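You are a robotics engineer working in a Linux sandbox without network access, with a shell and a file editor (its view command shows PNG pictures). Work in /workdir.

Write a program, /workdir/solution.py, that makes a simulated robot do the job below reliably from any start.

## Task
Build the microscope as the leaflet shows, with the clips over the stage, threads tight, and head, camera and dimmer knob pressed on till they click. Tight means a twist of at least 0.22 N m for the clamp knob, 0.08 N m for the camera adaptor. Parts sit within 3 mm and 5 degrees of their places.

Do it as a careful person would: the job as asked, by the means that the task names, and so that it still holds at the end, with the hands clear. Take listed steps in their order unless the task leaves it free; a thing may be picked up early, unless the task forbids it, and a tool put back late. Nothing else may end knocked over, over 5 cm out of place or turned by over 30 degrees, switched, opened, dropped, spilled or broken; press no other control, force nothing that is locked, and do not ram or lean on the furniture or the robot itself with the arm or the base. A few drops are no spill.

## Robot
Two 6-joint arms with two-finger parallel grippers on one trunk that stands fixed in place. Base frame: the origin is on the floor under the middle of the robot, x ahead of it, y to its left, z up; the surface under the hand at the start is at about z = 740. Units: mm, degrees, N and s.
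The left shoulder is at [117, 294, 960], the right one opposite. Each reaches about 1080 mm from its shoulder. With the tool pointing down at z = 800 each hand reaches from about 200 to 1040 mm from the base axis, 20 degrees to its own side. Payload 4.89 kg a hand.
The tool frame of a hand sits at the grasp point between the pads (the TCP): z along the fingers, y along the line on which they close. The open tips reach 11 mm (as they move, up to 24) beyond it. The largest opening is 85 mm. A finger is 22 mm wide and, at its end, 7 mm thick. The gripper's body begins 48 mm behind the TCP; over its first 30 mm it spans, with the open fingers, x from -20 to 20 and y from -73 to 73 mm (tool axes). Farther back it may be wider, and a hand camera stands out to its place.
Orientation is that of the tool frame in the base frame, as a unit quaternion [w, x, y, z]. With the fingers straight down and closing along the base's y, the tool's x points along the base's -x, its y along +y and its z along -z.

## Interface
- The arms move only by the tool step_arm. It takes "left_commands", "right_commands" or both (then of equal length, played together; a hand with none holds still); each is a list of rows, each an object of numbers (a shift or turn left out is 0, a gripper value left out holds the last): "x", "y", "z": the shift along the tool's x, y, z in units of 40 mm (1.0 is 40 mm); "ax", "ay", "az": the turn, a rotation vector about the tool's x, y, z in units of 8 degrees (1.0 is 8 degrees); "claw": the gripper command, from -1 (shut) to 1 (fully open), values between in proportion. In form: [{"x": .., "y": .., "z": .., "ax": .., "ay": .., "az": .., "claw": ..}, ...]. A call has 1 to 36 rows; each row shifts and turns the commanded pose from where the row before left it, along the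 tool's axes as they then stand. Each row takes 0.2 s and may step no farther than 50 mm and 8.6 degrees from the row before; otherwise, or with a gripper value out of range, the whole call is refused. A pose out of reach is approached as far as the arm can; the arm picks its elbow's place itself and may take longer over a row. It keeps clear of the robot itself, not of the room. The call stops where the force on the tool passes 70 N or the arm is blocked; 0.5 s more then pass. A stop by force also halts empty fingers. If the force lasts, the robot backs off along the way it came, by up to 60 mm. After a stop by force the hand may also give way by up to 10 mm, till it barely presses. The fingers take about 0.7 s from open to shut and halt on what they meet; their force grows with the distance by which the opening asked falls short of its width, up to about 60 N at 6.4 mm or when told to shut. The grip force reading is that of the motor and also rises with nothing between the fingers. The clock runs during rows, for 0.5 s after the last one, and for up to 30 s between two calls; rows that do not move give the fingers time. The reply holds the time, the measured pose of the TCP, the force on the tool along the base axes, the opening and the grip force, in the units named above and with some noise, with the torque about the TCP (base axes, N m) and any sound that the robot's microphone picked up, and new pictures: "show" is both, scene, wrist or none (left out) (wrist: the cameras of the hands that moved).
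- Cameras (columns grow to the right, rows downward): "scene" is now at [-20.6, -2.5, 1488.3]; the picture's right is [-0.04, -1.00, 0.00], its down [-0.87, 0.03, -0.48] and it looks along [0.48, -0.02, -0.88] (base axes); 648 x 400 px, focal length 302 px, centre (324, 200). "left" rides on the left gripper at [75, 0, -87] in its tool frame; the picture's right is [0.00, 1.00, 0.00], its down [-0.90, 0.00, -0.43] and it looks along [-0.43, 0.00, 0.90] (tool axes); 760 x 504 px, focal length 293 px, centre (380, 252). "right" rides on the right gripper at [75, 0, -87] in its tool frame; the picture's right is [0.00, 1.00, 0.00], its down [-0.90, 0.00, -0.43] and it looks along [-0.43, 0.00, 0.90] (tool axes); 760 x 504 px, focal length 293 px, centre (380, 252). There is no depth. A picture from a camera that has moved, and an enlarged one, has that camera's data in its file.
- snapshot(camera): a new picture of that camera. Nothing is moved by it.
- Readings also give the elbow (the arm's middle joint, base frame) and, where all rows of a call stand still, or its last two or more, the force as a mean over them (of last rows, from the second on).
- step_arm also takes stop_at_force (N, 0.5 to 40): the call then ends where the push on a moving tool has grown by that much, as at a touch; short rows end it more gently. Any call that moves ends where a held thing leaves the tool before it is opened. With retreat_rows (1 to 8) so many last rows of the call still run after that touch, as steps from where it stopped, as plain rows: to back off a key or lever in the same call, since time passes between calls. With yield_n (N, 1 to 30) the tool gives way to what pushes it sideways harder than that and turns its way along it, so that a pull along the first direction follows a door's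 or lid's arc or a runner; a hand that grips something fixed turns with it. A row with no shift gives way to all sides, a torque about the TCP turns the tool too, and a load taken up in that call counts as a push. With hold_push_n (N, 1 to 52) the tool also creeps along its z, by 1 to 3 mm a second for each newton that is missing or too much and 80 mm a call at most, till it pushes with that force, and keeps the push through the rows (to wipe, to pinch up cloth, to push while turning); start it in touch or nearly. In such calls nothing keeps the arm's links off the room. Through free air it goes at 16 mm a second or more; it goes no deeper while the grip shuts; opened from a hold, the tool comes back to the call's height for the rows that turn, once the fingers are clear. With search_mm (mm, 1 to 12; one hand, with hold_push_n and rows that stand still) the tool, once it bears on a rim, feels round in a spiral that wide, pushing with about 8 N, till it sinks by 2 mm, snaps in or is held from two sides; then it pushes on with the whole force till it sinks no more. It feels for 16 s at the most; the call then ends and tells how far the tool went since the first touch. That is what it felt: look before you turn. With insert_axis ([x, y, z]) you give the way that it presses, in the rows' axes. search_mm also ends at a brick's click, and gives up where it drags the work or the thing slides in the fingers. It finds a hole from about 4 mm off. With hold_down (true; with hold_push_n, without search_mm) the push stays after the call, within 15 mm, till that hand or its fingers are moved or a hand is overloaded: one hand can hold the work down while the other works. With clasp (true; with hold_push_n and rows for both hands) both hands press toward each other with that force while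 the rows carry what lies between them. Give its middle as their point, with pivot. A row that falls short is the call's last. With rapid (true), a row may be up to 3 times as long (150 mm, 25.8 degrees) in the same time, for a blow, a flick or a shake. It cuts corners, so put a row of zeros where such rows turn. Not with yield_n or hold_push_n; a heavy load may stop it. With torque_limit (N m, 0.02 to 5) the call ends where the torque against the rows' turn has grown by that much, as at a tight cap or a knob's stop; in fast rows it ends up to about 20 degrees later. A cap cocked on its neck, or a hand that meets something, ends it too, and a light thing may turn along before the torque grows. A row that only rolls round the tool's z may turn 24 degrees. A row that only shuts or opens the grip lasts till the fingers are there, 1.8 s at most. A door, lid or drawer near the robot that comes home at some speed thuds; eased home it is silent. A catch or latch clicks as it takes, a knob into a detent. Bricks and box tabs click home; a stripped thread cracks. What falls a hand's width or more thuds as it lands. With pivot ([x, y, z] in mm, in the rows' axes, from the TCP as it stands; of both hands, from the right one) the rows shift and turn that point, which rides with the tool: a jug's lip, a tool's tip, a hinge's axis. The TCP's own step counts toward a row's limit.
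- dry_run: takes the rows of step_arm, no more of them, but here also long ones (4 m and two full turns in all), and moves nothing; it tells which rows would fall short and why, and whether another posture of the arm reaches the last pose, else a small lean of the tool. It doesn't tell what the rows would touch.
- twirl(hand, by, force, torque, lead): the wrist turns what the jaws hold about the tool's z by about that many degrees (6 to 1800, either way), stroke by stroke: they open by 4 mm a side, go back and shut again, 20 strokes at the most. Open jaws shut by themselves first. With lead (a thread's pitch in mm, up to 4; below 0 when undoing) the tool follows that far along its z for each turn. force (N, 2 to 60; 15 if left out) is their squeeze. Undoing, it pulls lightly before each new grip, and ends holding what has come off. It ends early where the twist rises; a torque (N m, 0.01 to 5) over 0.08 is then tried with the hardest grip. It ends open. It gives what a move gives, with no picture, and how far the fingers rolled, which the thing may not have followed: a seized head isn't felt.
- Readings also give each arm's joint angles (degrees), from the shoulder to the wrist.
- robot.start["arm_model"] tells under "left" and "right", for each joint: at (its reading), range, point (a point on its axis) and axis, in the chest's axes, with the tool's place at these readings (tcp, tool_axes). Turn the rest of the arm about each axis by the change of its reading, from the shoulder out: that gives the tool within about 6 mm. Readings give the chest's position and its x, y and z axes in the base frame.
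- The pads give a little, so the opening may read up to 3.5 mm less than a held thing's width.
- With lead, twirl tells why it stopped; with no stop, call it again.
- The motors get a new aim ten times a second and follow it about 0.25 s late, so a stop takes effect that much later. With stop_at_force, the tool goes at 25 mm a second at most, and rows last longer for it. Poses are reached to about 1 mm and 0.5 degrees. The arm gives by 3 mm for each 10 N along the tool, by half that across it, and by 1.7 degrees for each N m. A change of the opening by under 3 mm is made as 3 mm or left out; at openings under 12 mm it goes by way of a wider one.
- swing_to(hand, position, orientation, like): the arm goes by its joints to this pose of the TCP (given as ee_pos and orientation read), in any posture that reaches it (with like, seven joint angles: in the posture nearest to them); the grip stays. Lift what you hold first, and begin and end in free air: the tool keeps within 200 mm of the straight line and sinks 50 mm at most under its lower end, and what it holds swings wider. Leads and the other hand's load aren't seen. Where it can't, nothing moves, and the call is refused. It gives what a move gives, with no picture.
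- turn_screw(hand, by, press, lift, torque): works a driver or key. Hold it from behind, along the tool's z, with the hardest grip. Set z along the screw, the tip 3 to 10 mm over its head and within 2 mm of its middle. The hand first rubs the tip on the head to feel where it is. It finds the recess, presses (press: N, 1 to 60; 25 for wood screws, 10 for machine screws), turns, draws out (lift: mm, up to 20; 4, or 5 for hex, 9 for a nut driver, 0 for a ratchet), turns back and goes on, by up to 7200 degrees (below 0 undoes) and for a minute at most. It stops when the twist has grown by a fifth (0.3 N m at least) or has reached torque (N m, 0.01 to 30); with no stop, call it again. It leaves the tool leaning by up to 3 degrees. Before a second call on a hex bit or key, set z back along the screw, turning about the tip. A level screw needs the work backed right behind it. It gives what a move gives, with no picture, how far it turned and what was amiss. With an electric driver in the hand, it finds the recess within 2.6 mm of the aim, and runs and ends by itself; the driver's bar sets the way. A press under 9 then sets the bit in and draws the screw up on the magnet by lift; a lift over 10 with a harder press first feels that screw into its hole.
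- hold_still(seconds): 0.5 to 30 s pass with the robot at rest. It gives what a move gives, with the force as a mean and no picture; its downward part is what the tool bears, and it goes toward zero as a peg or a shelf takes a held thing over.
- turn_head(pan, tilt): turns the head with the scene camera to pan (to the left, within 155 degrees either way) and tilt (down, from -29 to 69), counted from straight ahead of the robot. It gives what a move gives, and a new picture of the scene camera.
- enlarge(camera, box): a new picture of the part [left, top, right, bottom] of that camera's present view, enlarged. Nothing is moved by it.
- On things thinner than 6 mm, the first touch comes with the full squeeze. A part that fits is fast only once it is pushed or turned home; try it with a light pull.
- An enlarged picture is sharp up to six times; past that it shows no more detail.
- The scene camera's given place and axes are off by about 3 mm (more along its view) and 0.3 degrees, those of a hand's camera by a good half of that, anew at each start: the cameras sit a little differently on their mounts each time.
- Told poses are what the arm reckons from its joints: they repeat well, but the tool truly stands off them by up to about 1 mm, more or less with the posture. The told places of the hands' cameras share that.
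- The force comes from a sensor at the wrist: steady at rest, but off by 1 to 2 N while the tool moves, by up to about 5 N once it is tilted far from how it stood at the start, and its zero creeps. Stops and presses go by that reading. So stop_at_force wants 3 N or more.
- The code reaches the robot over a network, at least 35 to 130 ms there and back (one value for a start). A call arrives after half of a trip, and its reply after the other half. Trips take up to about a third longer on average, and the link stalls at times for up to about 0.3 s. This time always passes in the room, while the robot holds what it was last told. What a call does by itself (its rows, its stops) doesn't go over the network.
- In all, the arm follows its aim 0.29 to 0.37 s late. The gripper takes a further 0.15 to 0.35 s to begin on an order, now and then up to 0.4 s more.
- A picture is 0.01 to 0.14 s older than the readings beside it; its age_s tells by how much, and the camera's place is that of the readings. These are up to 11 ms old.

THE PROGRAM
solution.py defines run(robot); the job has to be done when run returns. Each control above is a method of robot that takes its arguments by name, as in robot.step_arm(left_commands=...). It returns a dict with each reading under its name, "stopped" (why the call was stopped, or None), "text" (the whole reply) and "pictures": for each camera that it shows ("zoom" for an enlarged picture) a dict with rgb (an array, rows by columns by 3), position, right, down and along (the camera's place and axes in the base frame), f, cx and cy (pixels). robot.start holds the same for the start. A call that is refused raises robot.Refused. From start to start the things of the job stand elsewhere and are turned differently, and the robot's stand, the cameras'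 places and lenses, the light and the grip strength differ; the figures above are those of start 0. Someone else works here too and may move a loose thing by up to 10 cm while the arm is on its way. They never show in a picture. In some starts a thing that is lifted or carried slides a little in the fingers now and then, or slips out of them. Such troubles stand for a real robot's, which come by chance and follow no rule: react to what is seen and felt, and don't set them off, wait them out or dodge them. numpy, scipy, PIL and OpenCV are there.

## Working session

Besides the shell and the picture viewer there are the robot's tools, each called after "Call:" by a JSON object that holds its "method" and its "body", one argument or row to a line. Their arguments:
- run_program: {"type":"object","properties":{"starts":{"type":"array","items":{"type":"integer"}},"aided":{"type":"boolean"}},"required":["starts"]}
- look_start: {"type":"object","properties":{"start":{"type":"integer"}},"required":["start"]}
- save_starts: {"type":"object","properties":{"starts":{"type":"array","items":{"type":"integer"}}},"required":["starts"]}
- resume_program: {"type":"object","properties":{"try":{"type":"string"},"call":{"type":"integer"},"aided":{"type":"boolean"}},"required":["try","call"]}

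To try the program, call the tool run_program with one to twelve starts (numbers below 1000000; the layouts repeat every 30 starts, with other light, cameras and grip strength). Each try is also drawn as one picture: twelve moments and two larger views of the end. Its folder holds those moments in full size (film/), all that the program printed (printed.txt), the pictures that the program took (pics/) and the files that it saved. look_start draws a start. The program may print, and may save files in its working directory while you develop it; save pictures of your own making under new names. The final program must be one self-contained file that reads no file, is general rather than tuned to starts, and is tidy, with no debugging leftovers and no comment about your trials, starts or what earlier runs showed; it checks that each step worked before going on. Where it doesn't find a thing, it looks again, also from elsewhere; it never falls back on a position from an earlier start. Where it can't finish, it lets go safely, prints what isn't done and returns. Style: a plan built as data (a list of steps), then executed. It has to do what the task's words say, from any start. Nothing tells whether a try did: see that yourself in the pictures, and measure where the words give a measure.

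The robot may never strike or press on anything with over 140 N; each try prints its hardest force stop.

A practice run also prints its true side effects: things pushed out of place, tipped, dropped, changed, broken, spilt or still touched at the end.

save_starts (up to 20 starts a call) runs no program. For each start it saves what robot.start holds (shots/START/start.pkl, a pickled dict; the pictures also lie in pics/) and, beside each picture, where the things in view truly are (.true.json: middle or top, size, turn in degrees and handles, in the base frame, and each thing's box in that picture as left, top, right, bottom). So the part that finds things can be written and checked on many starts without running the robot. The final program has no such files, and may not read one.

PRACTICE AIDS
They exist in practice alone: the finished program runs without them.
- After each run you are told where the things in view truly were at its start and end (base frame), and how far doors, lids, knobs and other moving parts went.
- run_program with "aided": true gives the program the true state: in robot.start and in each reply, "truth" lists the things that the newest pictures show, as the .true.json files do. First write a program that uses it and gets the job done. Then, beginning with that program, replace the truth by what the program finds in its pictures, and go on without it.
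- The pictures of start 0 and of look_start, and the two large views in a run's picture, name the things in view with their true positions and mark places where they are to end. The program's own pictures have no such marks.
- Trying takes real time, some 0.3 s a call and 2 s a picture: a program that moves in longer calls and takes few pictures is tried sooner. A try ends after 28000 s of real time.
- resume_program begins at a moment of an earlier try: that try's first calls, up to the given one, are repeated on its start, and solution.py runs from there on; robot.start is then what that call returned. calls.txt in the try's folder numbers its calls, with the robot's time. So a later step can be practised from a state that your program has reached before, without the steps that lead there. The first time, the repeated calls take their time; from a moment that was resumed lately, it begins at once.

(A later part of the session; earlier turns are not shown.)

```bash
cd /workdir && cat src/j_plan.py src/l_job.py
```

```text
# ---------------------------------------------------------------------------
# The plan: the leaflet's steps, in its order
# ---------------------------------------------------------------------------

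@dataclass(eq=False)
class Step:
    name: str
    onto: str               # the earlier step whose part takes this one
    seat: np.ndarray        # its pose in the finished microscope
    depth: float            # how far it goes on or in after the first touch
    part: str = ""
    axis: float = 0.0       # where along the part's x it is joined
    press: tuple = ()       # the point on it that is pressed till it clicks
    torque: float = 0.0     # it has to be screwed this tight, N m
    swivels: bool = False   # it may go in any way round and be turned there
    slant: float = 50.0     # how far from upright the fingers may hold it

    def __post_init__(self):
        self.shape = KIT[self.part or self.name]


def make_plan():
    head = DECK + 128
    sides = tuple(zip(("left", "right"), CLIP_HOLES, TUBE_HOLES))
    return [
        Step("dimmer knob", "base", shift(*DIMMER_PIN, DECK), 10, press=(0, 0, 15), slant=0),
        Step("stage plate", "base", shift(z=DECK - 3), 3, slant=30),
        *(Step(f"{side} stage clip", "base", shift(*hole, DECK - 14) @ turn(Z, heading(hole) + 180), 14,
               "stage clip", swivels=True, slant=60) for side, hole, _ in sides),
        Step("long spacer", "base", shift(COLUMN, 0, DECK), 120, slant=60),
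        Step("ring light", "base", shift(z=DECK + 40), 80, axis=COLUMN),
        Step("short spacer", "base", shift(COLUMN, 0, DECK + 68), 52),
        Step("focus arm", "base", shift(z=DECK + 84), 36, axis=COLUMN),
        Step("column washer", "base", shift(COLUMN, 0, DECK + 120), 20, slant=30),
        Step("clamp knob", "base", shift(COLUMN, 0, DECK + 128), 12, torque=0.22, slant=0),
        Step("zoom body", "focus arm", shift(z=DECK + 64), 29, slant=30),
        Step("head", "zoom body", shift(z=head), 10, press=(-4, 0, 40.5), slant=0),
        Step("camera adaptor", "head", shift(PHOTO_PORT, 0, head + 40.5), 8.5, torque=0.08, slant=0),
        Step("camera", "camera adaptor", shift(PHOTO_PORT, 0, head + 64.5), 10, press=(0, 0, 36.1), slant=0),
        *(Step(f"{side} eye tube", "head", shift(*hole, head + 24.5), 16, "eye tube", slant=20)
          for side, _, hole in sides),
        *(Step(f"{side} eyepiece", f"{side} eye tube", shift(*hole, head + 47.5), 15, "eyepiece", slant=20)
          for side, _, hole in sides),
        *(Step(f"{side} eye cup", f"{side} eyepiece", shift(*hole, head + 74.6), 10, "eye cup", slant=20)
          for side, _, hole in sides),
    ]


PLAN = make_plan()


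# ---------------------------------------------------------------------------
# Doing the steps
# ---------------------------------------------------------------------------

def span_for(shape):
    return float(np.clip(2.2 * shape.radius + 50, 100, 200))


class Job(Scheme):
    def __init__(self, robot):
        super().__init__(robot)
        self.todo = list(PLAN)
        self.part = self.move = None        # the part at hand, and how it is being moved

    def note(self, *words, **things):
        pass

    def screens_for(self, part, *more):
        return [body for body in [*self.others(part), *more] if body.shape.spacing <= 3 and body.near(part, 60)]

    def restock(self, views=()):
        self.take_stock([step.shape.name for step in self.todo], views)

    def inspect(self, step):
        """Choose a loose part for the step, and find out just how it lies."""
        views = []
        for attempt in range(6):
            parts = [part for part in self.loose if part.shape is step.shape]
            if self.part not in parts:
                self.part = min(parts, key=lambda part: np.linalg.norm(part.middle - self.mouth(step)), default=None)
            if self.part is not None:
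                part, views = self.part, []
                for _ in range(2):
                    views += self.look_round(part.middle, 2, 150 + part.shape.radius, span_for(part.shape) + 50,
                                             eyes=[view.eye for view in views], part=part)
                    seen = self.recognise(part, views)
                    self.note("inspect", seen, views=views, bodies=[part])
                    if seen:
                        return part
            if self.part is None or attempt % 2 or not self.seek(self.part):
                self.restock(views)
        raise Trouble(f"no {step.shape.name} is to be seen")

    def take(self, part, move):
        arm, shape = move.arm, part.shape
        arm.other.park()
        arm.travel(part.T @ move.grasp @ shift(z=-BACK), move.opening)
        view = arm.look(part.middle, span_for(shape))
        fit = fit_edges(shape, part.T, [view], self.screens_for(part), 2.5, slack(0.6, 0.7))
        self.note("hover", fit.support, fit.T[:3, 3] - part.T[:3, 3], gap(fit.T, part.T)[1], views=[view], bodies=[Body(shape, fit.T)])
        if fit.support < 0.12 and fit.count > 40:
            raise Trouble(f"the {shape.name} is no longer where it was")
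        part.T = fit.T
        grasp = part.T @ move.grasp
        arm.ease(grasp @ shift(z=-28), 50)
        arm.ease(grasp, stop_at_force=8)
        if gap(arm.tool, grasp)[0] > 2.5:
            raise Trouble(f"the fingers met something on their way to the {shape.name}")
        width = arm.grip(move.hold.width - move.hold.squeeze)
        self.note("grip", width, move.hold.width, arm.read("gripper_force"), arm.read("force"))
        if not max(move.hold.width - 4.0, 0.5) < width < move.hold.width + 2.0:
            arm.grip(move.opening)
            raise Trouble(f"the fingers did not close on the {shape.name} as expected")
        self.loose.remove(part)
        arm.load = Body(shape, inverse(arm.tool) @ part.T)
        arm.load.T[1, 3] -= apply(arm.load.T @ move.hold.at, (0, 0, (move.hold.low + move.hold.high) / 2))[1]
        arm.slide(moved(arm.aim, 30 * Z), 40)

    def anchor(self, step, views, part):
        """Shift each view so that it shows the part that takes the step's part where that is known to be."""
        parent = self.built[step.onto]
        mouth = apply(inverse(parent.T), self.mouth(step))
        for view in views:
            fit = fit_edges(parent.shape, parent.T, [view], self.screens_for(parent, part), 3.0, slack(1.2, 0.2),
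                            around=mouth)
            view.told = moved(view.told, self.mouth(step) - apply(fit.T, mouth))
            self.note("anchor", view.camera.name, fit.support, fit.count, apply(fit.T, mouth) - self.mouth(step))

    def see_load(self, arm, views):
        """Find how the part lies between the fingers; it may have slid."""
        held, tool = arm.held, arm.tool
        shape, screens = held.shape, self.screens_for(held)
        pinch = apply(tool, (0, 0, tip_reach(arm.opening) - 5))
        slides = np.array([moved(turned(held.T, turn(tool[:3, 1], tip), pinch), tool[:3, :3] @ (x, 0, z))
                           for tip in range(-24, 25, 6) for x in range(-8, 9, 2) for z in range(-8, 15, 2)])
        search = Search(views, self.tops())
        search.assume(self.bodies)
        scores = search.marks(shape, slides)[0]
        prior = slack(1.5, (0.7, 3.0, 3.0 if self.move.hold.across == ALL_ROUND else 0.7), tool)
        fits = [fit_edges(shape, T, views, screens, 3.0, prior) for T in (held.T, *slides[np.argsort(-scores)[:3]])]
        fit = max(fits, key=lambda fit: fit.support * (1.0 if fit is not fits[0] else 1.15 if len(views) > 1 else 1.5))
        merit = search.rate(Body(shape, fit.T)).merit
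        self.note("load", [round(f.support, 2) for f in fits], merit, tool[:3, :3].T @ (apply(fit.T, shape.middle) - held.middle),
                  tool[:3, :3].T @ rotvec(fit.T @ inverse(held.T)), views=views, bodies=[Body(shape, fit.T), *screens])
        if merit < Search.POOR and fit.support < 0.15:
            raise Trouble(f"the {shape.name} doesn't show between the fingers")
        arm.load.T = inverse(tool) @ fit.T

    def let_go(self, arm):
        """Open the fingers a little, and take the part as loose again."""
        self.part.T, arm.load = arm.held.T, None
        self.loose.append(self.part)
        arm.grip(self.move.hold.opened(NARROW))

    def put_down(self, arm, goal):
        arm.travel(shift(z=HOVER) @ goal @ inverse(arm.load.T))
        self.see_load(arm, [arm.look(arm.held.middle, span_for(arm.load.shape))])
        arm.ease(shift(z=7) @ goal @ inverse(arm.load.T), 40)
        arm.ease(shift(z=-1.0) @ goal @ inverse(arm.load.T), 10, stop_at_force=4)
        self.let_go(arm)
        arm.slide(arm.aim @ shift(z=-BACK), 60)

    def insert(self, step, arm, goal):
        """Bring the held part down into its seat, as far as a light push takes it."""
        def tool_at(height):
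            return shift(z=height) @ goal @ inverse(arm.load.T)

        def height():
            return float(apply(arm.held.T, (step.axis, 0, 0))[2] - goal[2, 3])

        arm.travel(tool_at(step.depth + HOVER))
        mouth, span = self.mouth(step), span_for(step.shape) + 10
        side = self.watch(arm, arm.held, mouth, [tool_at(0), tool_at(0) @ shift(z=-BACK - 30)], span + 20)
        views = [view for view in (arm.look((mouth + arm.held.middle) / 2, span), side) if view]
        self.anchor(step, views, arm.held)
        self.see_load(arm, views)
        arm.ease(tool_at(step.depth + 6), 40)
        arm.ease(tool_at(max(step.depth - 18, 0) - 1), 10, stop_at_force=5)
        self.note("touch", height(), step.depth)
        if height() > max(step.depth - 4.0, 1.5):
            arm.play([], wait=3, hold_push_n=10, search_mm=3, insert_axis=[float(v) for v in -arm.tool[2, :3]])
            self.note("searched", height(), arm.read("force"))
        if not step.torque:
            arm.slide(moved(arm.aim, -(height() + 5) * Z), 25 if step.depth > 25 else 10, stop_at_force=14)
            self.note("down", height(), arm.read("force"))

    def screw(self, step, arm):
        for _ in range(3):
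            reply = self.call("twirl", hand=arm.side, by=1080, force=25, torque=1.5 * step.torque, lead=1.25)
            arm.aim = arm.tool
            self.note("twirl", arm.tool[2, 3])
            if "twist" in reply["text"]:
                break

    def press(self, step, arm):
        """Press the part home with the shut finger tips."""
        top = apply(self.seat(step), step.press)
        above = frame(-Z, arm.tool[:3, 1], top + (step.depth + 6 + tip_reach(0)) * Z)
        arm.slide(moved(arm.aim, max(above[2, 3] - arm.tool[2, 3], 0) * Z), 50)
        arm.ease(above, opening=0, wait=4)
        for speed in (8, 16):
            arm.ease(moved(above, -(step.depth + 6 + 20) * Z), speed, stop_at_force=40)
            self.note("pressed", arm.tool[2, 3] - tip_reach(0) - top[2], self.sounds)
            arm.ease(above, 40)
            if self.sounds:
                break

    def check(self, step, arm):
        """Whether pictures show the part in its seat."""
        part, seat, span = self.part, self.seat(step), span_for(step.shape) + 10
        start = Body(step.shape, min(step.shape.copies(seat), key=lambda T: gap(T, part.T)[1]))
        part.T = start.T
        views = [each.look(start.middle, span) for each in (arm, arm.other) if not each.parked]
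        self.anchor(step, views, start)
        fit = fit_edges(step.shape, start.T, views, self.screens_for(part), 3.0, slack((1, 1, 3), (2, 2, 4)))
        self.note("check", fit.support, apply(fit.T, step.shape.middle) - start.middle, rotvec(fit.T @ inverse(start.T)), views=views, bodies=[Body(step.shape, fit.T)])
        part.T = upright(fit.T)
        part.T[2, 3] = seat[2, 3]
        return True

    def attempt(self, step):
        """Take the step's part and move it once; True if it then sits as it should."""
        part = self.inspect(step)
        self.move = move = self.plan_move(step, part)
        arm, seat = move.arm, self.seat(step)
        self.note("move", move=move)
        self.take(part, move)
        if gap(move.goal, seat)[0] > 1:
            self.put_down(arm, move.goal)
            return False
        self.sounds = ""
        self.insert(step, arm, move.goal)
        if step.torque:
            self.screw(step, arm)
        self.let_go(arm)
        if step.press and not self.sounds:
            self.press(step, arm)
        arm.slide(arm.aim @ shift(z=-BACK), 60, opening=move.hold.opened(NARROW))
        return step.shape.apart(move.goal, seat)[1] < 1 and self.check(step, arm)

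    def recover(self, trouble):
        """Get the hands empty and clear."""
        self.note("TROUBLE", trouble)
        for arm in self.arms:
            if arm.load is not None and isinstance(trouble, Dropped):
                self.part.T, arm.load = moved(arm.held.T, (TABLE_TOP + 20 - arm.held.middle[2]) * Z), None
                self.loose.append(self.part)
            if arm.load is not None:
                raise trouble
            if arm.room(arm.aim[None])[0] < 15:
                arm.slide(arm.aim @ shift(z=-BACK), 50)

    def do(self, step):
        self.part = None
        for _ in range(8):
            try:
                if self.attempt(step):
                    self.loose.remove(self.part)
                    self.built[step.name] = self.part
                    return
            except Trouble as trouble:
                self.recover(trouble)
        raise Trouble("it would not go in")

    def prepare(self):
        self.find_base()
        self.calibrate()
        self.restock()

    def work(self):
        while self.todo:
            self.do(self.todo[0])
            self.todo.pop(0)
        self.clear_the_view()


def run(robot):
    job = Job(robot)
    job.prepare()
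    job.work()
```

```bash
cd /workdir && cat src/g_motion.py src/k_job.py
```

```text
# ---------------------------------------------------------------------------
# Moving the arms
# ---------------------------------------------------------------------------

ROW_SHIFT, ROW_TURN, MOST_ROWS = 47.0, 8.2, 36


class Trouble(Exception):
    """Something did not go as planned; the message says what."""


class Dropped(Trouble):
    """The hand has lost what it held."""


def pointing(yaw, lean=0.0, position=(0, 0, 0)):
    """A tool pose with the fingers down, leaning toward where its camera looks."""
    return frame(-Z, bearing(yaw + 90), position) @ turn(Y, -lean)


def line(A, B):
    return lambda fractions: between(A, B, fractions)


def row_lengths(poses):
    """The steps between poses, in rows at full speed."""
    shifts = np.linalg.norm(np.diff(poses[:, :3, 3], axis=0), axis=1)
    turns = np.linalg.norm(rotvec(poses[:-1, :3, :3].transpose(0, 2, 1) @ poses[1:, :3, :3]), axis=1)
    return np.maximum(shifts / ROW_SHIFT, turns / ROW_TURN) + 1e-6


def sampled(leg):
    """Fractions along a leg of a way, close enough together to check it."""
    return np.linspace(0, 1, 3 + math.ceil(4 * row_lengths(leg(np.linspace(0, 1, 9))).sum()))


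def paced(leg, fractions, room):
    """The poses of a leg's rows: slow near things and at both ends."""
    lengths = row_lengths(leg(fractions))
    gone = np.cumsum(lengths) - lengths / 2
    speed = np.clip(ndimage.minimum_filter1d(room, 7)[1:] / 35, 0.25, 1.0)
    speed = np.minimum(speed, 0.3 + 0.6 * np.minimum(gone, lengths.sum() - gone))
    time = np.concatenate([[0], np.cumsum(lengths / speed)])
    return list(leg(np.interp(np.linspace(0, time[-1], math.ceil(time[-1]) + 1)[1:], time, fractions)))


def hand_room(poses, opening, bodies, load=None, far=35.0):
    """How far the gripper and its load are from the bodies at each pose."""
    points, radii = hand_skin(round(opening))
    if load is not None:
        points, radii = np.concatenate([points, load.skin]), np.concatenate([radii, np.zeros(len(load.shape.skin))])
    return clearance(apply(poses.astype(np.float32), points), radii, bodies, far)


class Arm:
    def __init__(self, rig, side, chain):
        self.rig, self.side, self.chain = rig, side, chain
        self.sign = 1 if side == "left" else -1
        self.aim = self.tool
        self.parking = pointing(0, 0, (340, 400 * self.sign, 1150))
        self.load = None        # the held part and its pose in the tool's frame
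        picture = rig.state["pictures"][side]
        self.camera = Camera(side, picture, inverse(self.tool))

    def read(self, key):
        return np.array(self.rig.state[f"{self.side}_{key}"], float)

    @property
    def tool(self):
        return pose(Rotation.from_quat(np.roll(self.read("orientation"), -1)).as_matrix(), self.read("ee_pos"))

    @property
    def opening(self):
        return float(np.clip(self.read("opening"), 0, WIDEST))

    @property
    def other(self):
        return next(arm for arm in self.rig.arms if arm is not self)

    @property
    def parked(self):
        return gap(self.aim, self.parking)[0] < 5

    @property
    def held(self):
        return Body(self.load.shape, self.tool @ self.load.T)

    def bodies(self, at=None):
        """Its links and fingers, as they are or with the tool at a pose."""
        if at is not None:
            return self.chain.bodies(self.joints(at[None])[0]) + hand_parts(self.opening, at)
        return self.chain.bodies(self.read("joint angles")[self.chain.moving]) + hand_parts(self.opening, self.tool)

    def joints(self, poses):
        return self.chain.solve(poses)[0]

    def elbow_room(self, poses, bodies, far=35.0, alone=False):
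        """How far the arm is from the things, the other arm and itself at each pose; -99 where out of reach."""
        q, reached = self.chain.solve(poses)
        room = np.full(len(poses), -99.0)
        if reached.any():
            poses, balls = poses[reached], self.chain.balls(q[reached])
            other, moving = self.other.bodies(self.other.parking if alone else None), self.chain.ball_joints > 0
            room[reached] = np.minimum.reduce([
                clearance(balls[:, moving], self.chain.ball_radii[moving] + 10, [*bodies, *other], far),
                clearance(apply(poses, HAND_BALLS[:, :3]), HAND_BALLS[:, 3] + 10, other, far),
                self.chain.self_clearance(balls, poses) - 15])
        return room

    def room(self, poses, opening=None):
        """How far hand, arm and load are from everything else at each pose."""
        room = self.elbow_room(poses, self.rig.bodies)
        some = room > -99
        if some.any():
            room[some] = np.minimum(room[some], hand_room(
                poses[some], self.opening if opening is None else opening, [*self.rig.bodies, *self.rig.stand], self.load))
        return room

    def play(self, poses, opening=None, wait=0, **options):
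        """Send the tool through poses, one a row; then wait so many rows."""
        rows = []
        for T in poses:
            step = inverse(self.aim) @ T
            rows.append(dict(zip(("x", "y", "z", "ax", "ay", "az"),
                                 map(float, [*step[:3, 3] / 40, *rotvec(step) / 8]))))
            self.aim = T
        rows += [{} for _ in range(wait)]
        if opening is not None:
            rows[0]["claw"] = float(np.clip(2 * opening / WIDEST - 1, -1, 1))
        held = self.opening
        for first in range(0, len(rows), MOST_ROWS):
            reply = self.rig.call("step_arm", **{f"{self.side}_commands": rows[first:first + MOST_ROWS]}, **options)
            if reply["stopped"]:
                break
        off, askew = gap(self.tool, self.aim)
        if reply["stopped"] or "hold_push_n" in options or off > 1.5 or askew > 1:
            self.aim = self.tool if askew > 1 else pose(self.aim[:3, :3], self.tool[:3, 3])
        if self.load is not None and opening is None and self.opening < held - 2.5:
            raise Dropped(f"the {self.load.shape.name} slipped out of the {self.side} hand")
        return reply

    def slide(self, goal, speed=50.0, **options):
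        """Go straight to a pose at so many mm a second."""
        shifts, turns = gap(self.aim, goal)
        count = max(1, math.ceil(max(shifts / min(0.2 * speed, ROW_SHIFT), turns / min(0.1 * speed, ROW_TURN))))
        return self.play(between(self.aim, goal, np.arange(1, count + 1) / count), **options)

    def ease(self, goal, speed=25.0, **options):
        """Slide on to a pose, making up for what the tool now lags behind its aim."""
        return self.slide(self.aim @ inverse(self.tool) @ goal, speed, **options)

    def grip(self, opening):
        self.play([], opening, wait=3)
        return self.opening

    def _swing(self, A, B):
        q = self.joints(np.array([A, B]))
        return lambda fractions: self.chain.forward(q[0] + np.asarray(fractions)[:, None] * (q[1] - q[0]))

    def _detours(self, start, goal):
        """Stops to try on the way: none, then ever higher above both ends, then to any side as well."""
        yield start, goal
        top = max(start[2, 3], goal[2, 3])
        for rise in (0, 25, 60, 110, 170, 240, 320):
            yield tuple(moved(T, (top + rise - T[2, 3]) * Z) for T in (start, goal))
        for _ in range(25):
            A, B = (moved(T, RNG.uniform(0, 130) * unit(Z - RNG.integers(3) * T[:3, 2])) for T in (start, goal))
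            via = between(start, goal, [RNG.uniform()])[0]
            yield A, pointing(heading(-via[:3, 0]), 0, (*via[:2, 3] + RNG.normal(0, 100, 2), top + RNG.uniform(0, 200))), B

    def route(self, goal, opening=None):
        """The rows' poses of a clear way to goal, or None. Near its ends it may pass as close as they are."""
        ends = np.array([self.aim, goal])
        opening = max(self.opening, opening or 0.0)
        room_at_ends = self.room(ends, opening)
        if room_at_ends[1] < 0:
            return None
        for stops in self._detours(*ends):
            legs = [(line(ends[0], stops[0]), 0.05), *((self._swing(*pair), 0.25) for pair in zip(stops, stops[1:])),
                    (line(stops[-1], goal), 0.05)]
            rows = {}
            for k in sorted(range(len(legs)), key=lambda k: -legs[k][1]):
                leg, widening = legs[k]
                fractions = sampled(leg)
                poses = leg(fractions)
                room = self.room(poses, opening)
                away = np.linalg.norm(poses[:, None, :3, 3] - ends[:, :3, 3], axis=2) + 60 * np.linalg.norm(
                    poses[:, None, :3, :3] - ends[:, :3, :3], axis=(2, 3))
                if (room < np.minimum(18, (np.minimum(0.7 * room_at_ends, room_at_ends - 1) + widening * away).min(1))).any():
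                    break
                rows[k] = paced(leg, fractions, room) if max(gap(poses[0], poses[-1])) > 0.05 else []
            else:
                return [T for k in sorted(rows) for T in rows[k]] or [goal]
        return None

    def travel(self, goal, opening=None):
        rows = self.route(goal, opening)
        if rows is None:
            raise Trouble(f"no clear way for the {self.side} hand")
        reply = self.play(rows, opening)
        if reply["stopped"] or gap(self.tool, goal)[0] > 10:
            raise Trouble(f"the {self.side} hand was held up on its way")
        if gap(self.tool, goal)[0] > 2:
            self.ease(goal)

    def park(self):
        if not self.parked:
            self.travel(self.parking)

    def facing(self, point, yaw, lean, distance, row=0.36):
        """The tool pose at which the camera has the point so far off, and so far down its picture."""
        T = pointing(yaw, lean)
        lens = T @ self.camera.seat
        ray = lens[:3, :3] @ unit([0, (row - 0.5) * self.camera.size[1], self.camera.f])
        return moved(T, point - distance * ray - lens[:3, 3])

    def look(self, point, span):
        return self.rig.picture(self.camera, self.tool, point, span)


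class Rig:
    """The robot with its arms and cameras; bodies are the things that it keeps clear of."""
    bodies = ()

    def __init__(self, robot):
        self.robot, self.state, self.sounds = robot, dict(robot.start), ""
        chest = pose(np.array(self.state["chest axes"]).T, self.state["chest position"])
        self.stand = [Body(STAND, chest)]
        self.arms = [Arm(self, side, Chain(self.state["arm_model"][side], chest)) for side in ("left", "right")]
        self.head = Camera("scene", self.state["pictures"]["scene"], np.eye(4))

    def call(self, control, **arguments):
        reply = getattr(self.robot, control)(**arguments)
        self.state.update(reply)
        self.sounds += str(reply.get("heard") or "")
        return reply

    def face(self, point):
        """Turn the head to a point, and give the picture."""
        way = point - self.head.seat[:3, 3]
        picture = self.call("turn_head", pan=heading(way), tilt=min(angle(way, Z) - 90, 68.0))["pictures"]["scene"]
        self.head.seat = camera_pose(picture)
        return View(picture, self.head, self.screens())

    def screens(self):
        return [body for arm in self.arms for body in arm.bodies()]

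    def picture(self, camera, carrier, point, span):
        """An enlarged picture, span mm high, round a point."""
        seen = apply(inverse(carrier @ camera.seat), point)
        size = camera.size
        half = size * np.clip(camera.f * span / max(seen[2], 1) / size[1], 1 / 6, 1) / 2
        middle = np.clip(size / 2 + camera.f * seen[:2] / max(seen[2], 1), half, size - half)
        box = [float(v) for v in (*(middle - half), *(middle + half))]
        return View(self.call("enlarge", camera=camera.name, box=box)["pictures"]["zoom"], camera, self.screens())


# ---------------------------------------------------------------------------
# Deciding on the next move
# ---------------------------------------------------------------------------

SEATS = {"base": np.eye(4), **{step.name: step.seat for step in PLAN}}
AWKWARD = 20.0      # the cost of a Move beyond which a detour is looked for
HOVER = 22.0        # how far above its first touch a part is looked at


def upright(T):
    return pose(turn(Z, heading(T[:3, 0]))[:3, :3], T[:3, 3])


class Scheme(Bench):
    def seat(self, step):
        """Where the step's part belongs, going by the part that takes it."""
        return upright(self.built[step.onto].T @ inverse(SEATS[step.onto]) @ step.seat)

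    def mouth(self, step):
        """Where the step's part first meets the part that takes it."""
        return apply(self.seat(step), (step.axis, 0, step.depth))

    def free_spots(self, part):
        """Three places on the mat that have room round them and are easy to reach."""
        steps = np.arange(-255, 256, 15.0)
        points = apply(self.furniture[0].T, [(x, y, 10) for x in steps[2:-2] for y in steps])
        things = [body for body in self.others(part) if body.shape.materials[0] not in (MAT, TABLE)]
        room = clearance(points[:, None] + 12 * Z, 0.0, things, 90.0) - part.shape.radius
        handy = (560, np.clip(part.middle[1], -150, 150), TABLE_TOP)
        worth = np.where(room > 15, room, -999) - 0.15 * np.linalg.norm(points - handy, axis=1)
        spots = []
        for _ in range(3):
            spots.append(points[np.argmax(worth)])
            worth[np.linalg.norm(points - spots[-1], axis=1) < 100] -= 999
        return spots

    def stations(self, part, tilt, spots, height=0.0):
        """Poses with a given tilt in which the part may be put down, to be taken anew."""
        tilt = moved(tilt, -apply(tilt, part.shape.middle))
        tilt = moved(tilt, (height - apply(tilt, part.shape.corners)[:, 2].min()) * Z)
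        return np.array([shift(*spot) @ turn(Z, yaw) @ tilt for spot in spots for yaw in range(0, 360, 30)])

    def _advance(self, step, part, starts, spots):
        """The best Move from one of the starts to the seat, or else to an upright stand on the mat."""
        seat, rise = self.seat(step), step.depth + HOVER
        choices = [(0.0, step.shape.copies(seat), rise, step.slant)]
        if step.swivels and abs(starts[0][2, 2]) < 0.99:
            choices.append((3.0, [seat @ turn(Z, yaw) for yaw in range(0, 360, 15)], rise, step.slant))
        if step.shape.stands and starts[0][2, 2] < 0.99:
            choices.append((4.0, self.stations(part, np.eye(4), spots), HOVER, STEEPEST))
        best = None
        for extra, *goals in choices:
            if best is None or best.cost > 8 + extra:
                move = Planner(self, part, starts, *goals).best()
                if move is not None and move.cost + extra < (math.inf if best is None else best.cost):
                    best, move.cost = move, move.cost + extra
        return best

    def _relay(self, step, part, spots, rest, limit):
        """A Move that lays the part down so that it goes on from there for less than limit, or None."""
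        stations = self.stations(part, rest, spots)
        left = np.arange(len(stations))
        tilted = angle(rest[2, :3], part.T[2, :3])
        ways_down = [(rest, 0.0), (rest, 3.0)] + [(part.T, 1.0), (part.T, 6.0)] * (3 < tilted < 45)
        for _ in range(4):
            onward = self._advance(step, part, stations[left], spots)
            if onward is None or onward.cost > limit:
                return None
            k = np.argmin([sum(gap(T, onward.start)) for T in stations])
            for tilt, height in ways_down:
                move = Planner(self, part, [part.T], self.stations(part, tilt, spots, height)[k:k + 1], HOVER).best()
                if move is not None:
                    return move
            left = [i for i in left if gap(stations[i], onward.start)[1] > 40]
        return None

    def plan_move(self, step, part):
        """The next Move that brings a part toward its seat; it may first have to be laid down more handily."""
        spots = self.free_spots(part)
        direct = self._advance(step, part, [part.T], spots)
        if direct is not None and direct.cost < AWKWARD:
            return direct
        for rest in part.shape.rests_near(part.T):
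            move = self._relay(step, part, spots, rest, math.inf if direct is None else direct.cost - 4) or direct
            if move is not None:
                return move
        raise Trouble(f"there is no room to take the {part.shape.name}")
```

```bash
cd /workdir && cat src/h_bench.py src/i_grasp.py
```

```text
# ---------------------------------------------------------------------------
# Keeping track of what lies on the bench
# ---------------------------------------------------------------------------

TABLE_TOP = 740.0
ON_THE_MAT = {"table": shift(115), "leaflet": shift(79, 90, 10), "wall": shift(-100, 670)}
FITTINGS = ("clip rack", "tube rack", "eyepiece rack", "scrap tray")


def righted(body):
    """A part that is the same upside down is taken to be the right way up."""
    if body.shape.flips and body.T[2, 2] < 0:
        body.T = turned(body.T, turn(body.T[:3, 0], 180), body.middle)
    return body


class Bench(Rig):
    """The robot's picture of the bench: furniture, loose parts and the parts that are built in."""

    def __init__(self, robot):
        super().__init__(robot)
        self.furniture, self.loose, self.built = [], [], {}

    @property
    def bodies(self):
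        return [*self.furniture, *self.built.values(), *self.loose]

    @property
    def base(self):
        return self.built["base"]

    @property
    def middle(self):
        return self.furniture[0].T[:3, 3] - 50 * X

    def others(self, part):
        return [body for body in self.bodies if body is not part]

    def tops(self):
        return [*self.furniture, self.base]

    def clear_the_view(self):
        for arm in self.arms:
            arm.park()

    def _furnish(self, mat):
        self.furniture = [Body(KIT["mat"], mat), *(Body(KIT[name], mat @ T) for name, T in ON_THE_MAT.items())]

    def _mat_in(self, view):
        """The pose of the blue patch that has the size of the mat, if there is one."""
        evidence = Evidence(view, TABLE_TOP)
        blue = cv2.morphologyEx((mat_coloured(evidence.tones) & ~evidence.screened).astype(np.uint8),
                                cv2.MORPH_OPEN, np.ones((2, 2)))
        labels = cv2.connectedComponents(cv2.dilate(blue, np.ones((5, 5))))[1] * blue
        for label in np.argsort(-np.bincount(labels[labels > 0], minlength=1))[:3]:
            rays = evidence.rays(np.flatnonzero(labels == label))
            points = view.eye + rays * ((TABLE_TOP + 10 - view.eye[2]) / rays[:, 2:])
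            centre, size, yaw = cv2.minAreaRect(points[:, :2].astype(np.float32))
            if np.allclose(sorted(size), (550, 630), rtol=0.12):
                return shift(*centre, TABLE_TOP) @ turn(Z, wrap(yaw, 90))
        return None

    def find_base(self):
        for arm in self.arms:
            arm.slide(moved(arm.aim, max(0.0, 1150 - arm.aim[2, 3]) * Z), 200)
        self.clear_the_view()
        for x, y in ((450, 0), (600, 0), (450, 250), (450, -250)):
            view = self.face(np.array([x, y, TABLE_TOP]))
            mat = self._mat_in(view)
            if mat is None:
                continue
            self._furnish(mat)
            views = [view, self.picture(self.head, np.eye(4), self.middle, 480)]
            best = max(Search(views, self.furniture).guesses(KIT["base"], self.middle, 200), key=lambda g: g.score)
            if best.merit > Search.FAIR:
                level = slack((20, 20, 0.5), (0.1, 0.1, 10))
                self.built["base"] = Body(KIT["base"], fit_edges(KIT["base"], best.body.T, views[1:], (), 8, level).T)
                return
        raise Trouble("the microscope's base is not to be seen")

    def viewpoints(self, arm, point, distance, wishes):
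        """Tool poses that look at a point, nearest to the wished (yaw, lean) first, with what each costs."""
        choices = [(yaw + more_yaw, lean + more_lean, distance + farther,
                    abs(more_yaw) / 25 + abs(more_lean) / 12 + farther / 30)
                   for yaw, lean in wishes for more_yaw in (0, -25, 25) for more_lean in (0, -12, 12)
                   for farther in (0, 40, 90)]
        poses = np.array([arm.facing(point, *choice[:3]) for choice in choices])
        return poses, np.array([choice[3] for choice in choices])

    def go_look(self, arm, poses, costs, point, span):
        """A picture of the point from the cheapest of the poses that is clear, or None."""
        order = np.argsort(costs, kind="stable")[:120]
        for T in poses[order][arm.room(poses[order]) > 20][:4]:
            if arm.route(T) is not None:
                arm.travel(T)
                return arm.look(point, span)
        return None

    def calibrate(self):
        """Find how each hand's camera sits, from close pictures of the base from all sides."""
        seen, self.loose = [], [Body(KIT["unseen parts"], self.furniture[1].T)]
        deck = apply(self.base.T, (-15, 0, DECK))
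        for arm in self.arms:
            arm.other.park()
            wishes = [(yaw * arm.sign, lean) for yaw, lean in
                      ((-170, 20), (-90, 35), (-90, -20), (0, -20), (20, 15), (90, 30))]
            views = [self.go_look(arm, *self.viewpoints(arm, deck, 190, [wish]), deck, 170) for wish in wishes]
            base = Body(self.base.shape, self.base.T)
            if fit_mounts([base], [view for view in views if view], [], 8.0) < 0.3:
                raise Trouble(f"the {arm.side} hand's camera doesn't show the base as expected")
            seen.append(base.T)
        mean = between(*seen, [0.5])[0]
        self.base.T = pose(turn(Z, heading(mean[:3, 0]))[:3, :3], mean[:3, 3])

    def survey(self):
        """Pictures of the whole bench: from the head, and from both hands from several sides."""
        self.clear_the_view()
        self.face(self.middle)
        views = [self.picture(self.head, np.eye(4), self.middle + (x, y, 0), 360)
                 for x in (-130, 130) for y in (-240, 240)]
        for arm in self.arms:
            stops = [(-30, 110, -90), (-10, 320, -90), (-130, 300, 0), (-120, 100, 0), (-20, 330, 90), (-20, 120, 90)]
            for x, y, yaw in stops + [(150, 230, 90), (140, 280, -45)] * (arm.side == "right"):
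                point = self.middle + (x, y * arm.sign, 20)
                views.append(self.go_look(arm, *self.viewpoints(arm, point, 310, [(yaw * arm.sign, 0)]), point, 330))
            arm.park()
        return [view for view in views if view]

    def _settle_furniture(self, views):
        """With the base known, find how the head's camera sits and where the mat's edges are."""
        tiles = [view for view in views if view.camera is self.head]
        fit_mounts([], tiles, [], 6.0, fixed=[self.base])
        mat = self.furniture[0]
        mat = moved(mat.T, (self.base.T[2, 3] - 10 - mat.T[2, 3]) * Z)
        level = slack((20, 20, 0.1), (0.02, 0.02, 3))
        self._furnish(fit_edges(KIT["mat"], mat, views, [self.base, self.furniture[2]], 12, level).T)

    def _find_fittings(self, views):
        """Racks and tray stay where they are; the head hides the rack that it stands on."""
        large = [KIT[name] for name in (*FITTINGS, "head", "focus arm", "ring light", "zoom body", "stage plate")]
        for guess in Search(views, self.tops()).find(large, self.tops(), self.middle, 450):
            if guess.body.shape.name in FITTINGS and guess.merit > Search.FAIR:
                self.furniture.append(guess.body)
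            elif guess.body.shape.name == "head" and guess.body.T[2, 2] > 0.98:
                yaw = turn(Z, heading(guess.body.T[:3, 0]))
                self.furniture.append(Body(KIT["head rack"], moved(yaw, (*guess.body.T[:2, 3], self.base.T[2, 3]))))

    def take_stock(self, names, views=()):
        """Find the named parts, wherever they lie; those that don't show are left out."""
        self.loose = [Body(KIT["unseen parts"], self.furniture[1].T)]
        views = [*views, *self.survey()]
        if len(self.furniture) == 1 + len(ON_THE_MAT):
            self._settle_furniture(views)
            self._find_fittings(views)
        fixed, sure = [*self.furniture, *self.built.values()], []
        for attempt in range(3):
            search, within = Search(views, self.tops()), 450 + 100 * attempt
            missing = without([KIT[name] for name in names], [body.shape for body in sure])
            guesses = search.find(missing, fixed + sure, self.middle, within)
            self.loose = sure + [righted(guess.body) for guess in guesses]
            sure += [guess.body for guess in guesses if guess.merit > Search.FAIR + 0.05]
            if len(sure) == len(names) or attempt == 2 or attempt == 1 and len(self.loose) == len(names):
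                return
            search.assume(fixed + sure)
            for spot in search.spots(self.middle, within, len(names) - len(sure) + 2 * attempt):
                views += self.look_round(spot, 2, 230, 240)

    def nearest_arm(self, point):
        return self.arms[0] if point[1] > 0 else self.arms[1]

    def look_round(self, point, count, distance, span, arm=None, eyes=(), part=None):
        """Close pictures of a point from sides that differ from one another and from the given eyes."""
        arm = arm or self.nearest_arm(point)
        arm.other.park()
        poses = np.array([arm.facing(point, yaw, lean, distance + farther) for yaw in range(0, 360, 30)
                          for lean in (-20, 5, 30) for farther in (0, 50)])
        q = arm.joints(poses)
        sights = (poses @ arm.camera.seat)[:, :3, 3] - point
        lines = point + np.linspace(0.12, 1, 12)[:, None] * sights[:, None]
        blocked = clearance(lines, 8.0, self.others(part), 1.0) < 0
        views, eyes = [], list(eyes)
        for _ in range(count):
            alike = sum(np.maximum(45 - np.degrees(np.arccos((unit(sights) @ unit(eye - point)).clip(-1, 1))), 0)
                        for eye in eyes)
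            costs = (np.abs(q - arm.joints(arm.aim[None])).max(1) / 60 + np.linalg.norm(sights, axis=1) / 50
                     + 4 * blocked + alike / 6)
            view = self.go_look(arm, poses, costs, point, span)
            if view is not None:
                views.append(view)
                eyes.append(view.eye)
        return views

    def watch(self, worker, part, mouth, stops, span):
        """A picture by the other hand, from the side, of a part that a hand holds over a mouth and takes to the stops."""
        arm, point = worker.other, (part.middle + mouth) / 2
        poses = np.array([arm.facing(point, yaw, lean, distance, 0.17) for yaw in range(0, 360, 20)
                          for lean in (-10, 5, 20) for distance in (240, 320, 420)])
        room = arm.elbow_room(poses, [body for T in stops for body in worker.bodies(T)])
        poses = poses[room > 15]
        if not len(poses):
            return None
        eyes = (poses @ arm.camera.seat)[:, :3, 3]
        marks = np.concatenate([part.skin[::len(part.shape.skin) // 16], np.tile(mouth + 3 * Z, (5, 1))])
        lines = marks[:, None] + np.geomspace(5, 220, 24)[:, None] * unit(eyes[:, None] - marks)[:, :, None]
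        hidden = clearance(lines.reshape(-1, 24, 3), 1.0, self.bodies + worker.bodies(), 1.0) < 0
        alike = np.abs(unit(eyes - point) @ unit((worker.tool @ worker.camera.seat)[:3, 3] - point))
        costs = (8 * hidden.reshape(len(poses), -1).mean(1) + 5 * alike ** 2 + np.linalg.norm(eyes - point, axis=1) / 120
                 + 3 * unit(eyes - point)[:, 2] ** 2 + np.abs(arm.joints(poses) - arm.joints(arm.aim[None])).max(1) / 120)
        return self.go_look(arm, poses, costs, point, span)

    def seek(self, part):
        """Look for a part near where it was; False if it doesn't show there."""
        near = np.append(part.middle[:2], TABLE_TOP + 20)
        self.loose = [*without(self.loose, [part]), Body(KIT["unseen parts"], self.furniture[1].T)]
        try:
            views = self.look_round(near, 4, 290, 320, part=self.loose[-1])
        finally:
            self.loose[-1] = part
        guesses = Search(views, self.tops()).find([part.shape], self.others(part), near, 150)
        if guesses:
            part.T = righted(guesses[0].body).T
        return bool(guesses)

    def recognise(self, part, views):
        """Put a loose part where close pictures show it; False if they don't show it about there."""
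        search = Search(views, self.tops())
        search.assume(self.others(part))
        guesses = [search.polish(part)]
        for _ in range(1 if guesses[0].merit > Search.SURE else 3):
            guesses += search.guesses(part.shape, part.middle, 25)
        top = max(guess.score for guess in guesses)
        rivals = []
        for guess in sorted(guesses, key=lambda guess: -guess.score):
            if guess.score > (0.7 if guess.merit > Search.FAIR else 0.5) * top and guess.merit > Search.POOR and not any(
                    np.all(np.less(part.shape.apart(righted(guess.body).T, other.T), (3, 12))) for other in rivals):
                rivals.append(righted(guess.body))
        if not rivals:
            return False
        screens = [body for body in self.others(part) if body.near(part, 60)]
        fits = [fit_edges(part.shape, body.T, views, screens, 3.0) for body in rivals[:6]]
        rated = [search.rate(Body(part.shape, fit.T)) for fit in fits]
        fit, guess = max(zip(fits, rated), key=lambda pair: pair[0].support * pair[1].score * (3.5 + pair[0].T[2, 2]))
        if guess.merit < 0.12 or fit.support < 0.18:
            return False
        part.T = fit.T
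        return True


# ---------------------------------------------------------------------------
# Choosing how to take a part, so that it can also be put where it belongs
# ---------------------------------------------------------------------------

ALL_ROUND = tuple(range(0, 180, 15))


@dataclass(eq=False)
class Hold:
    """Two opposite lines on a part that the pads may close on; they run along the z of the frame at."""
    width: float
    low: float
    high: float
    across: tuple = ALL_ROUND       # headings of the closing line
    at: np.ndarray = field(default_factory=shift)
    squeeze: float = 8.0            # the opening is asked so much under the width
    cost: float = 0.0

    def opened(self, more):
        return float(np.clip(self.width + more, 12, WIDEST))


HOLDS = {
    "dimmer knob": [Hold(20, 0.5, 14.3)],
    "stage plate": [Hold(56, 1, 11.3)],
    "stage clip": [Hold(14.4, 26.3, 35.3), Hold(14, 14.5, 22.5, cost=1),
                   Hold(1.2, -4.3, 4.3, (90,), shift(28, 0, 23.7) @ SIDEWAYS, cost=2)],
    "long spacer": [Hold(34, 4, 38, (0, 90))],
    "ring light": [Hold(22, 1, 11, (90,), shift(52)), Hold(34, 2, 26, (90,), shift(COLUMN), cost=4)],
    "short spacer": [Hold(34, 2, 14, (0, 90))],
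    "focus arm": [Hold(28, 2, 18, (90,), shift(52)), Hold(54.4, 2.5, 17.5, (90,), cost=3)],
    "column washer": [Hold(31.8, 0.6, 7.4)],
    "clamp knob": [Hold(33.7, 2, 19.4)],
    "zoom body": [Hold(54, 44, 70.5, (0,))],
    "head": [Hold(40, 12, 38.5, (90,), shift(15)), Hold(74.5, 12, 38.5, (0,), shift(-2.75), cost=1)],
    "camera adaptor": [Hold(28, 2, 23.5)],
    "camera": [Hold(36, 6, 34.6)],
    "eye tube": [Hold(28, 17, 37.4)],
    "eyepiece": [Hold(26, 16, 36)],
    "eye cup": [Hold(35, 8.1, 17.4, squeeze=4.0)],
}
STEEPEST = 62.0         # the most that the fingers may slant from straight down
BACK = 45.0             # how far behind its grasp the hand waits
WIDE, NARROW = 14, 6    # by how much the fingers open beyond a part's width


@cache
def bites(hold, slant):
    """Tool poses at one slant, the closing line along y, at which the pads cover enough of the hold; their costs."""
    reach = tip_reach(hold.width)
    aside = np.arange(-9, 12.1, 1.5) * np.sign(slant) if slant % 180 else [0.0]
    tips = np.array([(x, 0, z) for x in aside for z in np.arange(hold.low - 12, hold.high + 9, 1.0 + abs(slant) / 90)])
    poses = np.array([pointing(0, slant, tip) @ shift(z=-reach) for tip in tips])
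    on_pad = apply(np.linalg.inv(poses), np.linspace(hold.low, hold.high, 40)[:, None] * Z) - (0, 0, reach)
    depth = np.minimum.reduce([11 - np.abs(on_pad[..., 0]), -on_pad[..., 2], 36 + on_pad[..., 2]])
    covered = np.clip(depth / 2.5, 0, 1).mean(1) * (hold.high - hold.low)
    costs = hold.cost + 36 / np.clip(covered, 0.1, 16) + 0.03 * covered + 0.02 * np.abs(on_pad[..., 0].mean(1))
    return poses[covered > 3], costs[covered > 3]


def finger_ends(opening):
    return np.array([(x, side * (opening / 2 + y), tip_reach(opening) - back) for side in (1, -1) for y in (0, 6.4)
                     for x, back in ((-11, 2), (-8, 0), (0, 0), (8, 0), (11, 2))])


def slant_of(poses):
    return np.degrees(np.arccos(np.clip(-poses[..., 2, 2], -1, 1)))


def slant_cost(slant):
    return slant / 25 + (slant / 45) ** 2


def nearness(room, least, worth, far=12.0):
    return np.where(room < least, np.inf, worth / np.clip(room, 0.5, far) - worth / far)


@dataclass
class Move:
    """How an arm is to take a part (grasp: the tool in the part's frame) and where it is to put it."""
    arm: Arm
    hold: Hold
    grasp: np.ndarray
    opening: float
    start: np.ndarray
    goal: np.ndarray
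    cost: float


class Planner:
    """Finds the cheapest way to take a part from one of some starts and put it at one of some goals."""

    def __init__(self, bench, part, starts, goals, rise, steepest=STEEPEST):
        self.arms, self.shape, self.rise, self.steepest = bench.arms, part.shape, rise, min(steepest + 3, STEEPEST)
        self.starts, self.goals = np.asarray(starts), np.asarray(goals)
        others = bench.others(part)
        self.floor = [body for body in others if body.shape.materials[0] in (MAT, TABLE)]
        self.things = [*without(others, self.floor), *bench.stand]

    def _ways(self, hold, slant):
        """The sides from which a hold may be taken at this slant, and the least that each costs."""
        level = heading(self.starts[0, 2, :3]) * (hold.across == ALL_ROUND)     # one closing line is to be level
        ways = np.array([hold.at @ turn(Z, level + across + side) for across in hold.across for side in (-90, 90)])
        at_start, at_goal = (slant_of(T @ ways @ pointing(0, slant)) for T in (self.starts[0], self.goals[0]))
        fine = (at_start <= STEEPEST) & (at_goal <= self.steepest)
        return ways[fine], (slant_cost(at_start) + slant_cost(at_goal))[fine]

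    def _grasps(self, hold, slant, ways):
        """For each way, the two best bites going by the fingers alone."""
        poses, costs = bites(hold, slant)
        grasps = ways[:, None] @ poses
        costs = np.tile(costs, (len(ways), 1))
        ends = apply(grasps.reshape(-1, 4, 4), finger_ends(hold.opened(NARROW)))
        for places in (self.starts, self.goals):
            room = np.max([clearance(apply(T, ends), 0.0, self.floor + self.things, 12.0)
                           for T in places[::1 + len(places) // 5]], 0)
            costs += nearness(room, 0.7, 4.0).reshape(costs.shape)
        live = np.isfinite(costs)
        if live.any():
            points = apply(np.linalg.inv(grasps[live]), self.shape.skin).astype(np.float32)
            room = clearance(points, 0.0, hand_parts(hold.width + 8)[:2], 4.0)
            costs[live] += nearness(room, 0.7, 3.0, 3.5)
        rows, best = np.arange(len(ways))[:, None], np.argsort(costs, axis=1)[:, :2]
        live = np.isfinite(costs[rows, best])
        return grasps[rows, best][live], bites(hold, slant)[1][best][live]

    def _hand_costs(self, stops, opening):
        """What the nearness of things costs at each row of stops (the first is the deepest)."""
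        costs = np.zeros(len(stops[0]))
        for poses, bodies, least, worth in [(stops[0], self.floor, 0.7, 4.0), (stops[0], self.things, 1.0, 5.0),
                                            *((poses, self.things, 1.0, 2.0) for poses in stops[1:])]:
            live = np.flatnonzero(np.isfinite(costs))
            if len(live):
                costs[live] += nearness(hand_room(poses[live], opening, bodies, far=12.0), least, worth)
        return costs

    def _arm_costs(self, arm, stops, costs):
        costs = costs + slant_cost(slant_of(stops[0])) + 0.002 * np.maximum(-arm.sign * stops[0][:, 1, 3] + 100, 0)
        for poses in (stops[0], stops[-1], stops[0] @ shift(z=-BACK - 15)):
            live = np.flatnonzero(np.isfinite(costs))
            if len(live):
                costs[live] += nearness(arm.elbow_room(poses[live], self.things + self.floor, alone=True), 4, 6.0, 35)
        return costs

    def _end(self, places, grasps, openings, rise):
        """Costs (arm, place, grasp) of having the hand there, and the opening that suits each."""
        poses = (places[:, None] @ grasps).reshape(-1, 4, 4)
        _, firsts, copies = np.unique(poses.reshape(-1, 16).round(3) + 0.0, axis=0, return_index=True, return_inverse=True)
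        poses, copies = poses[firsts], copies.reshape(len(places), -1)
        stops = [poses, poses @ shift(z=-18), poses @ shift(z=-BACK), shift(z=rise / 2) @ poses, shift(z=rise) @ poses]
        choices = np.array([self._hand_costs(stops, opening) + k for k, opening in enumerate(openings)])
        costs = np.array([self._arm_costs(arm, stops, choices.min(0)) for arm in self.arms])
        return costs[:, copies], np.array(openings)[choices.argmin(0)][copies]

    def _try(self, hold, slant, ways):
        grasps, own = self._grasps(hold, slant, ways)
        if not len(grasps):
            return None
        points = apply(np.linalg.inv(grasps), self.shape.skin).astype(np.float32)
        own = own + nearness(clearance(points, 0.0, hand_parts(hold.width + 8), 4.0), 0.7, 3.0, 3.5)
        picks, openings = self._end(self.starts, grasps, [hold.opened(WIDE), hold.opened(NARROW)], 30)
        live = np.flatnonzero(np.isfinite(picks.min((0, 1)) + own))
        if not len(live):
            return None
        grasps, picks, openings = grasps[live], picks[..., live] + own[live], openings[:, live]
        puts = self._end(self.goals, grasps, [hold.opened(NARROW)], self.rise)[0]
        totals = picks.min(1)[:, None] + puts
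        for k, arm in enumerate(self.arms):
            totals[k] += 0.3 * arm.parked + 0.3 * np.linalg.norm(
                (self.goals[:, None] @ grasps)[..., :2, 0]
                - (self.starts[picks[k].argmin(0)] @ grasps)[:, :2, 0], axis=-1)
        k, goal, grasp = np.unravel_index(np.argmin(totals), totals.shape)
        start = picks[k, :, grasp].argmin()
        return Move(self.arms[k], hold, grasps[grasp], openings[start, grasp], self.starts[start], self.goals[goal],
                    totals[k, goal, grasp])

    def best(self):
        """The best Move, or None."""
        options = []
        for hold, slant in itertools.product(HOLDS[self.shape.name], range(-165, 181, 15)):
            ways, costs = self._ways(hold, slant)
            if len(ways) and len(bites(hold, slant)[1]):
                options.append((costs.min() + bites(hold, slant)[1].min(), hold, slant, ways))
        best = None
        for bound, *option in sorted(options, key=lambda option: option[0]):
            if best is not None and bound > best.cost - 0.7:
                break
            move = self._try(*option)
            if move is not None and move.cost < (math.inf if best is None else best.cost):
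                best = move
        return best
```

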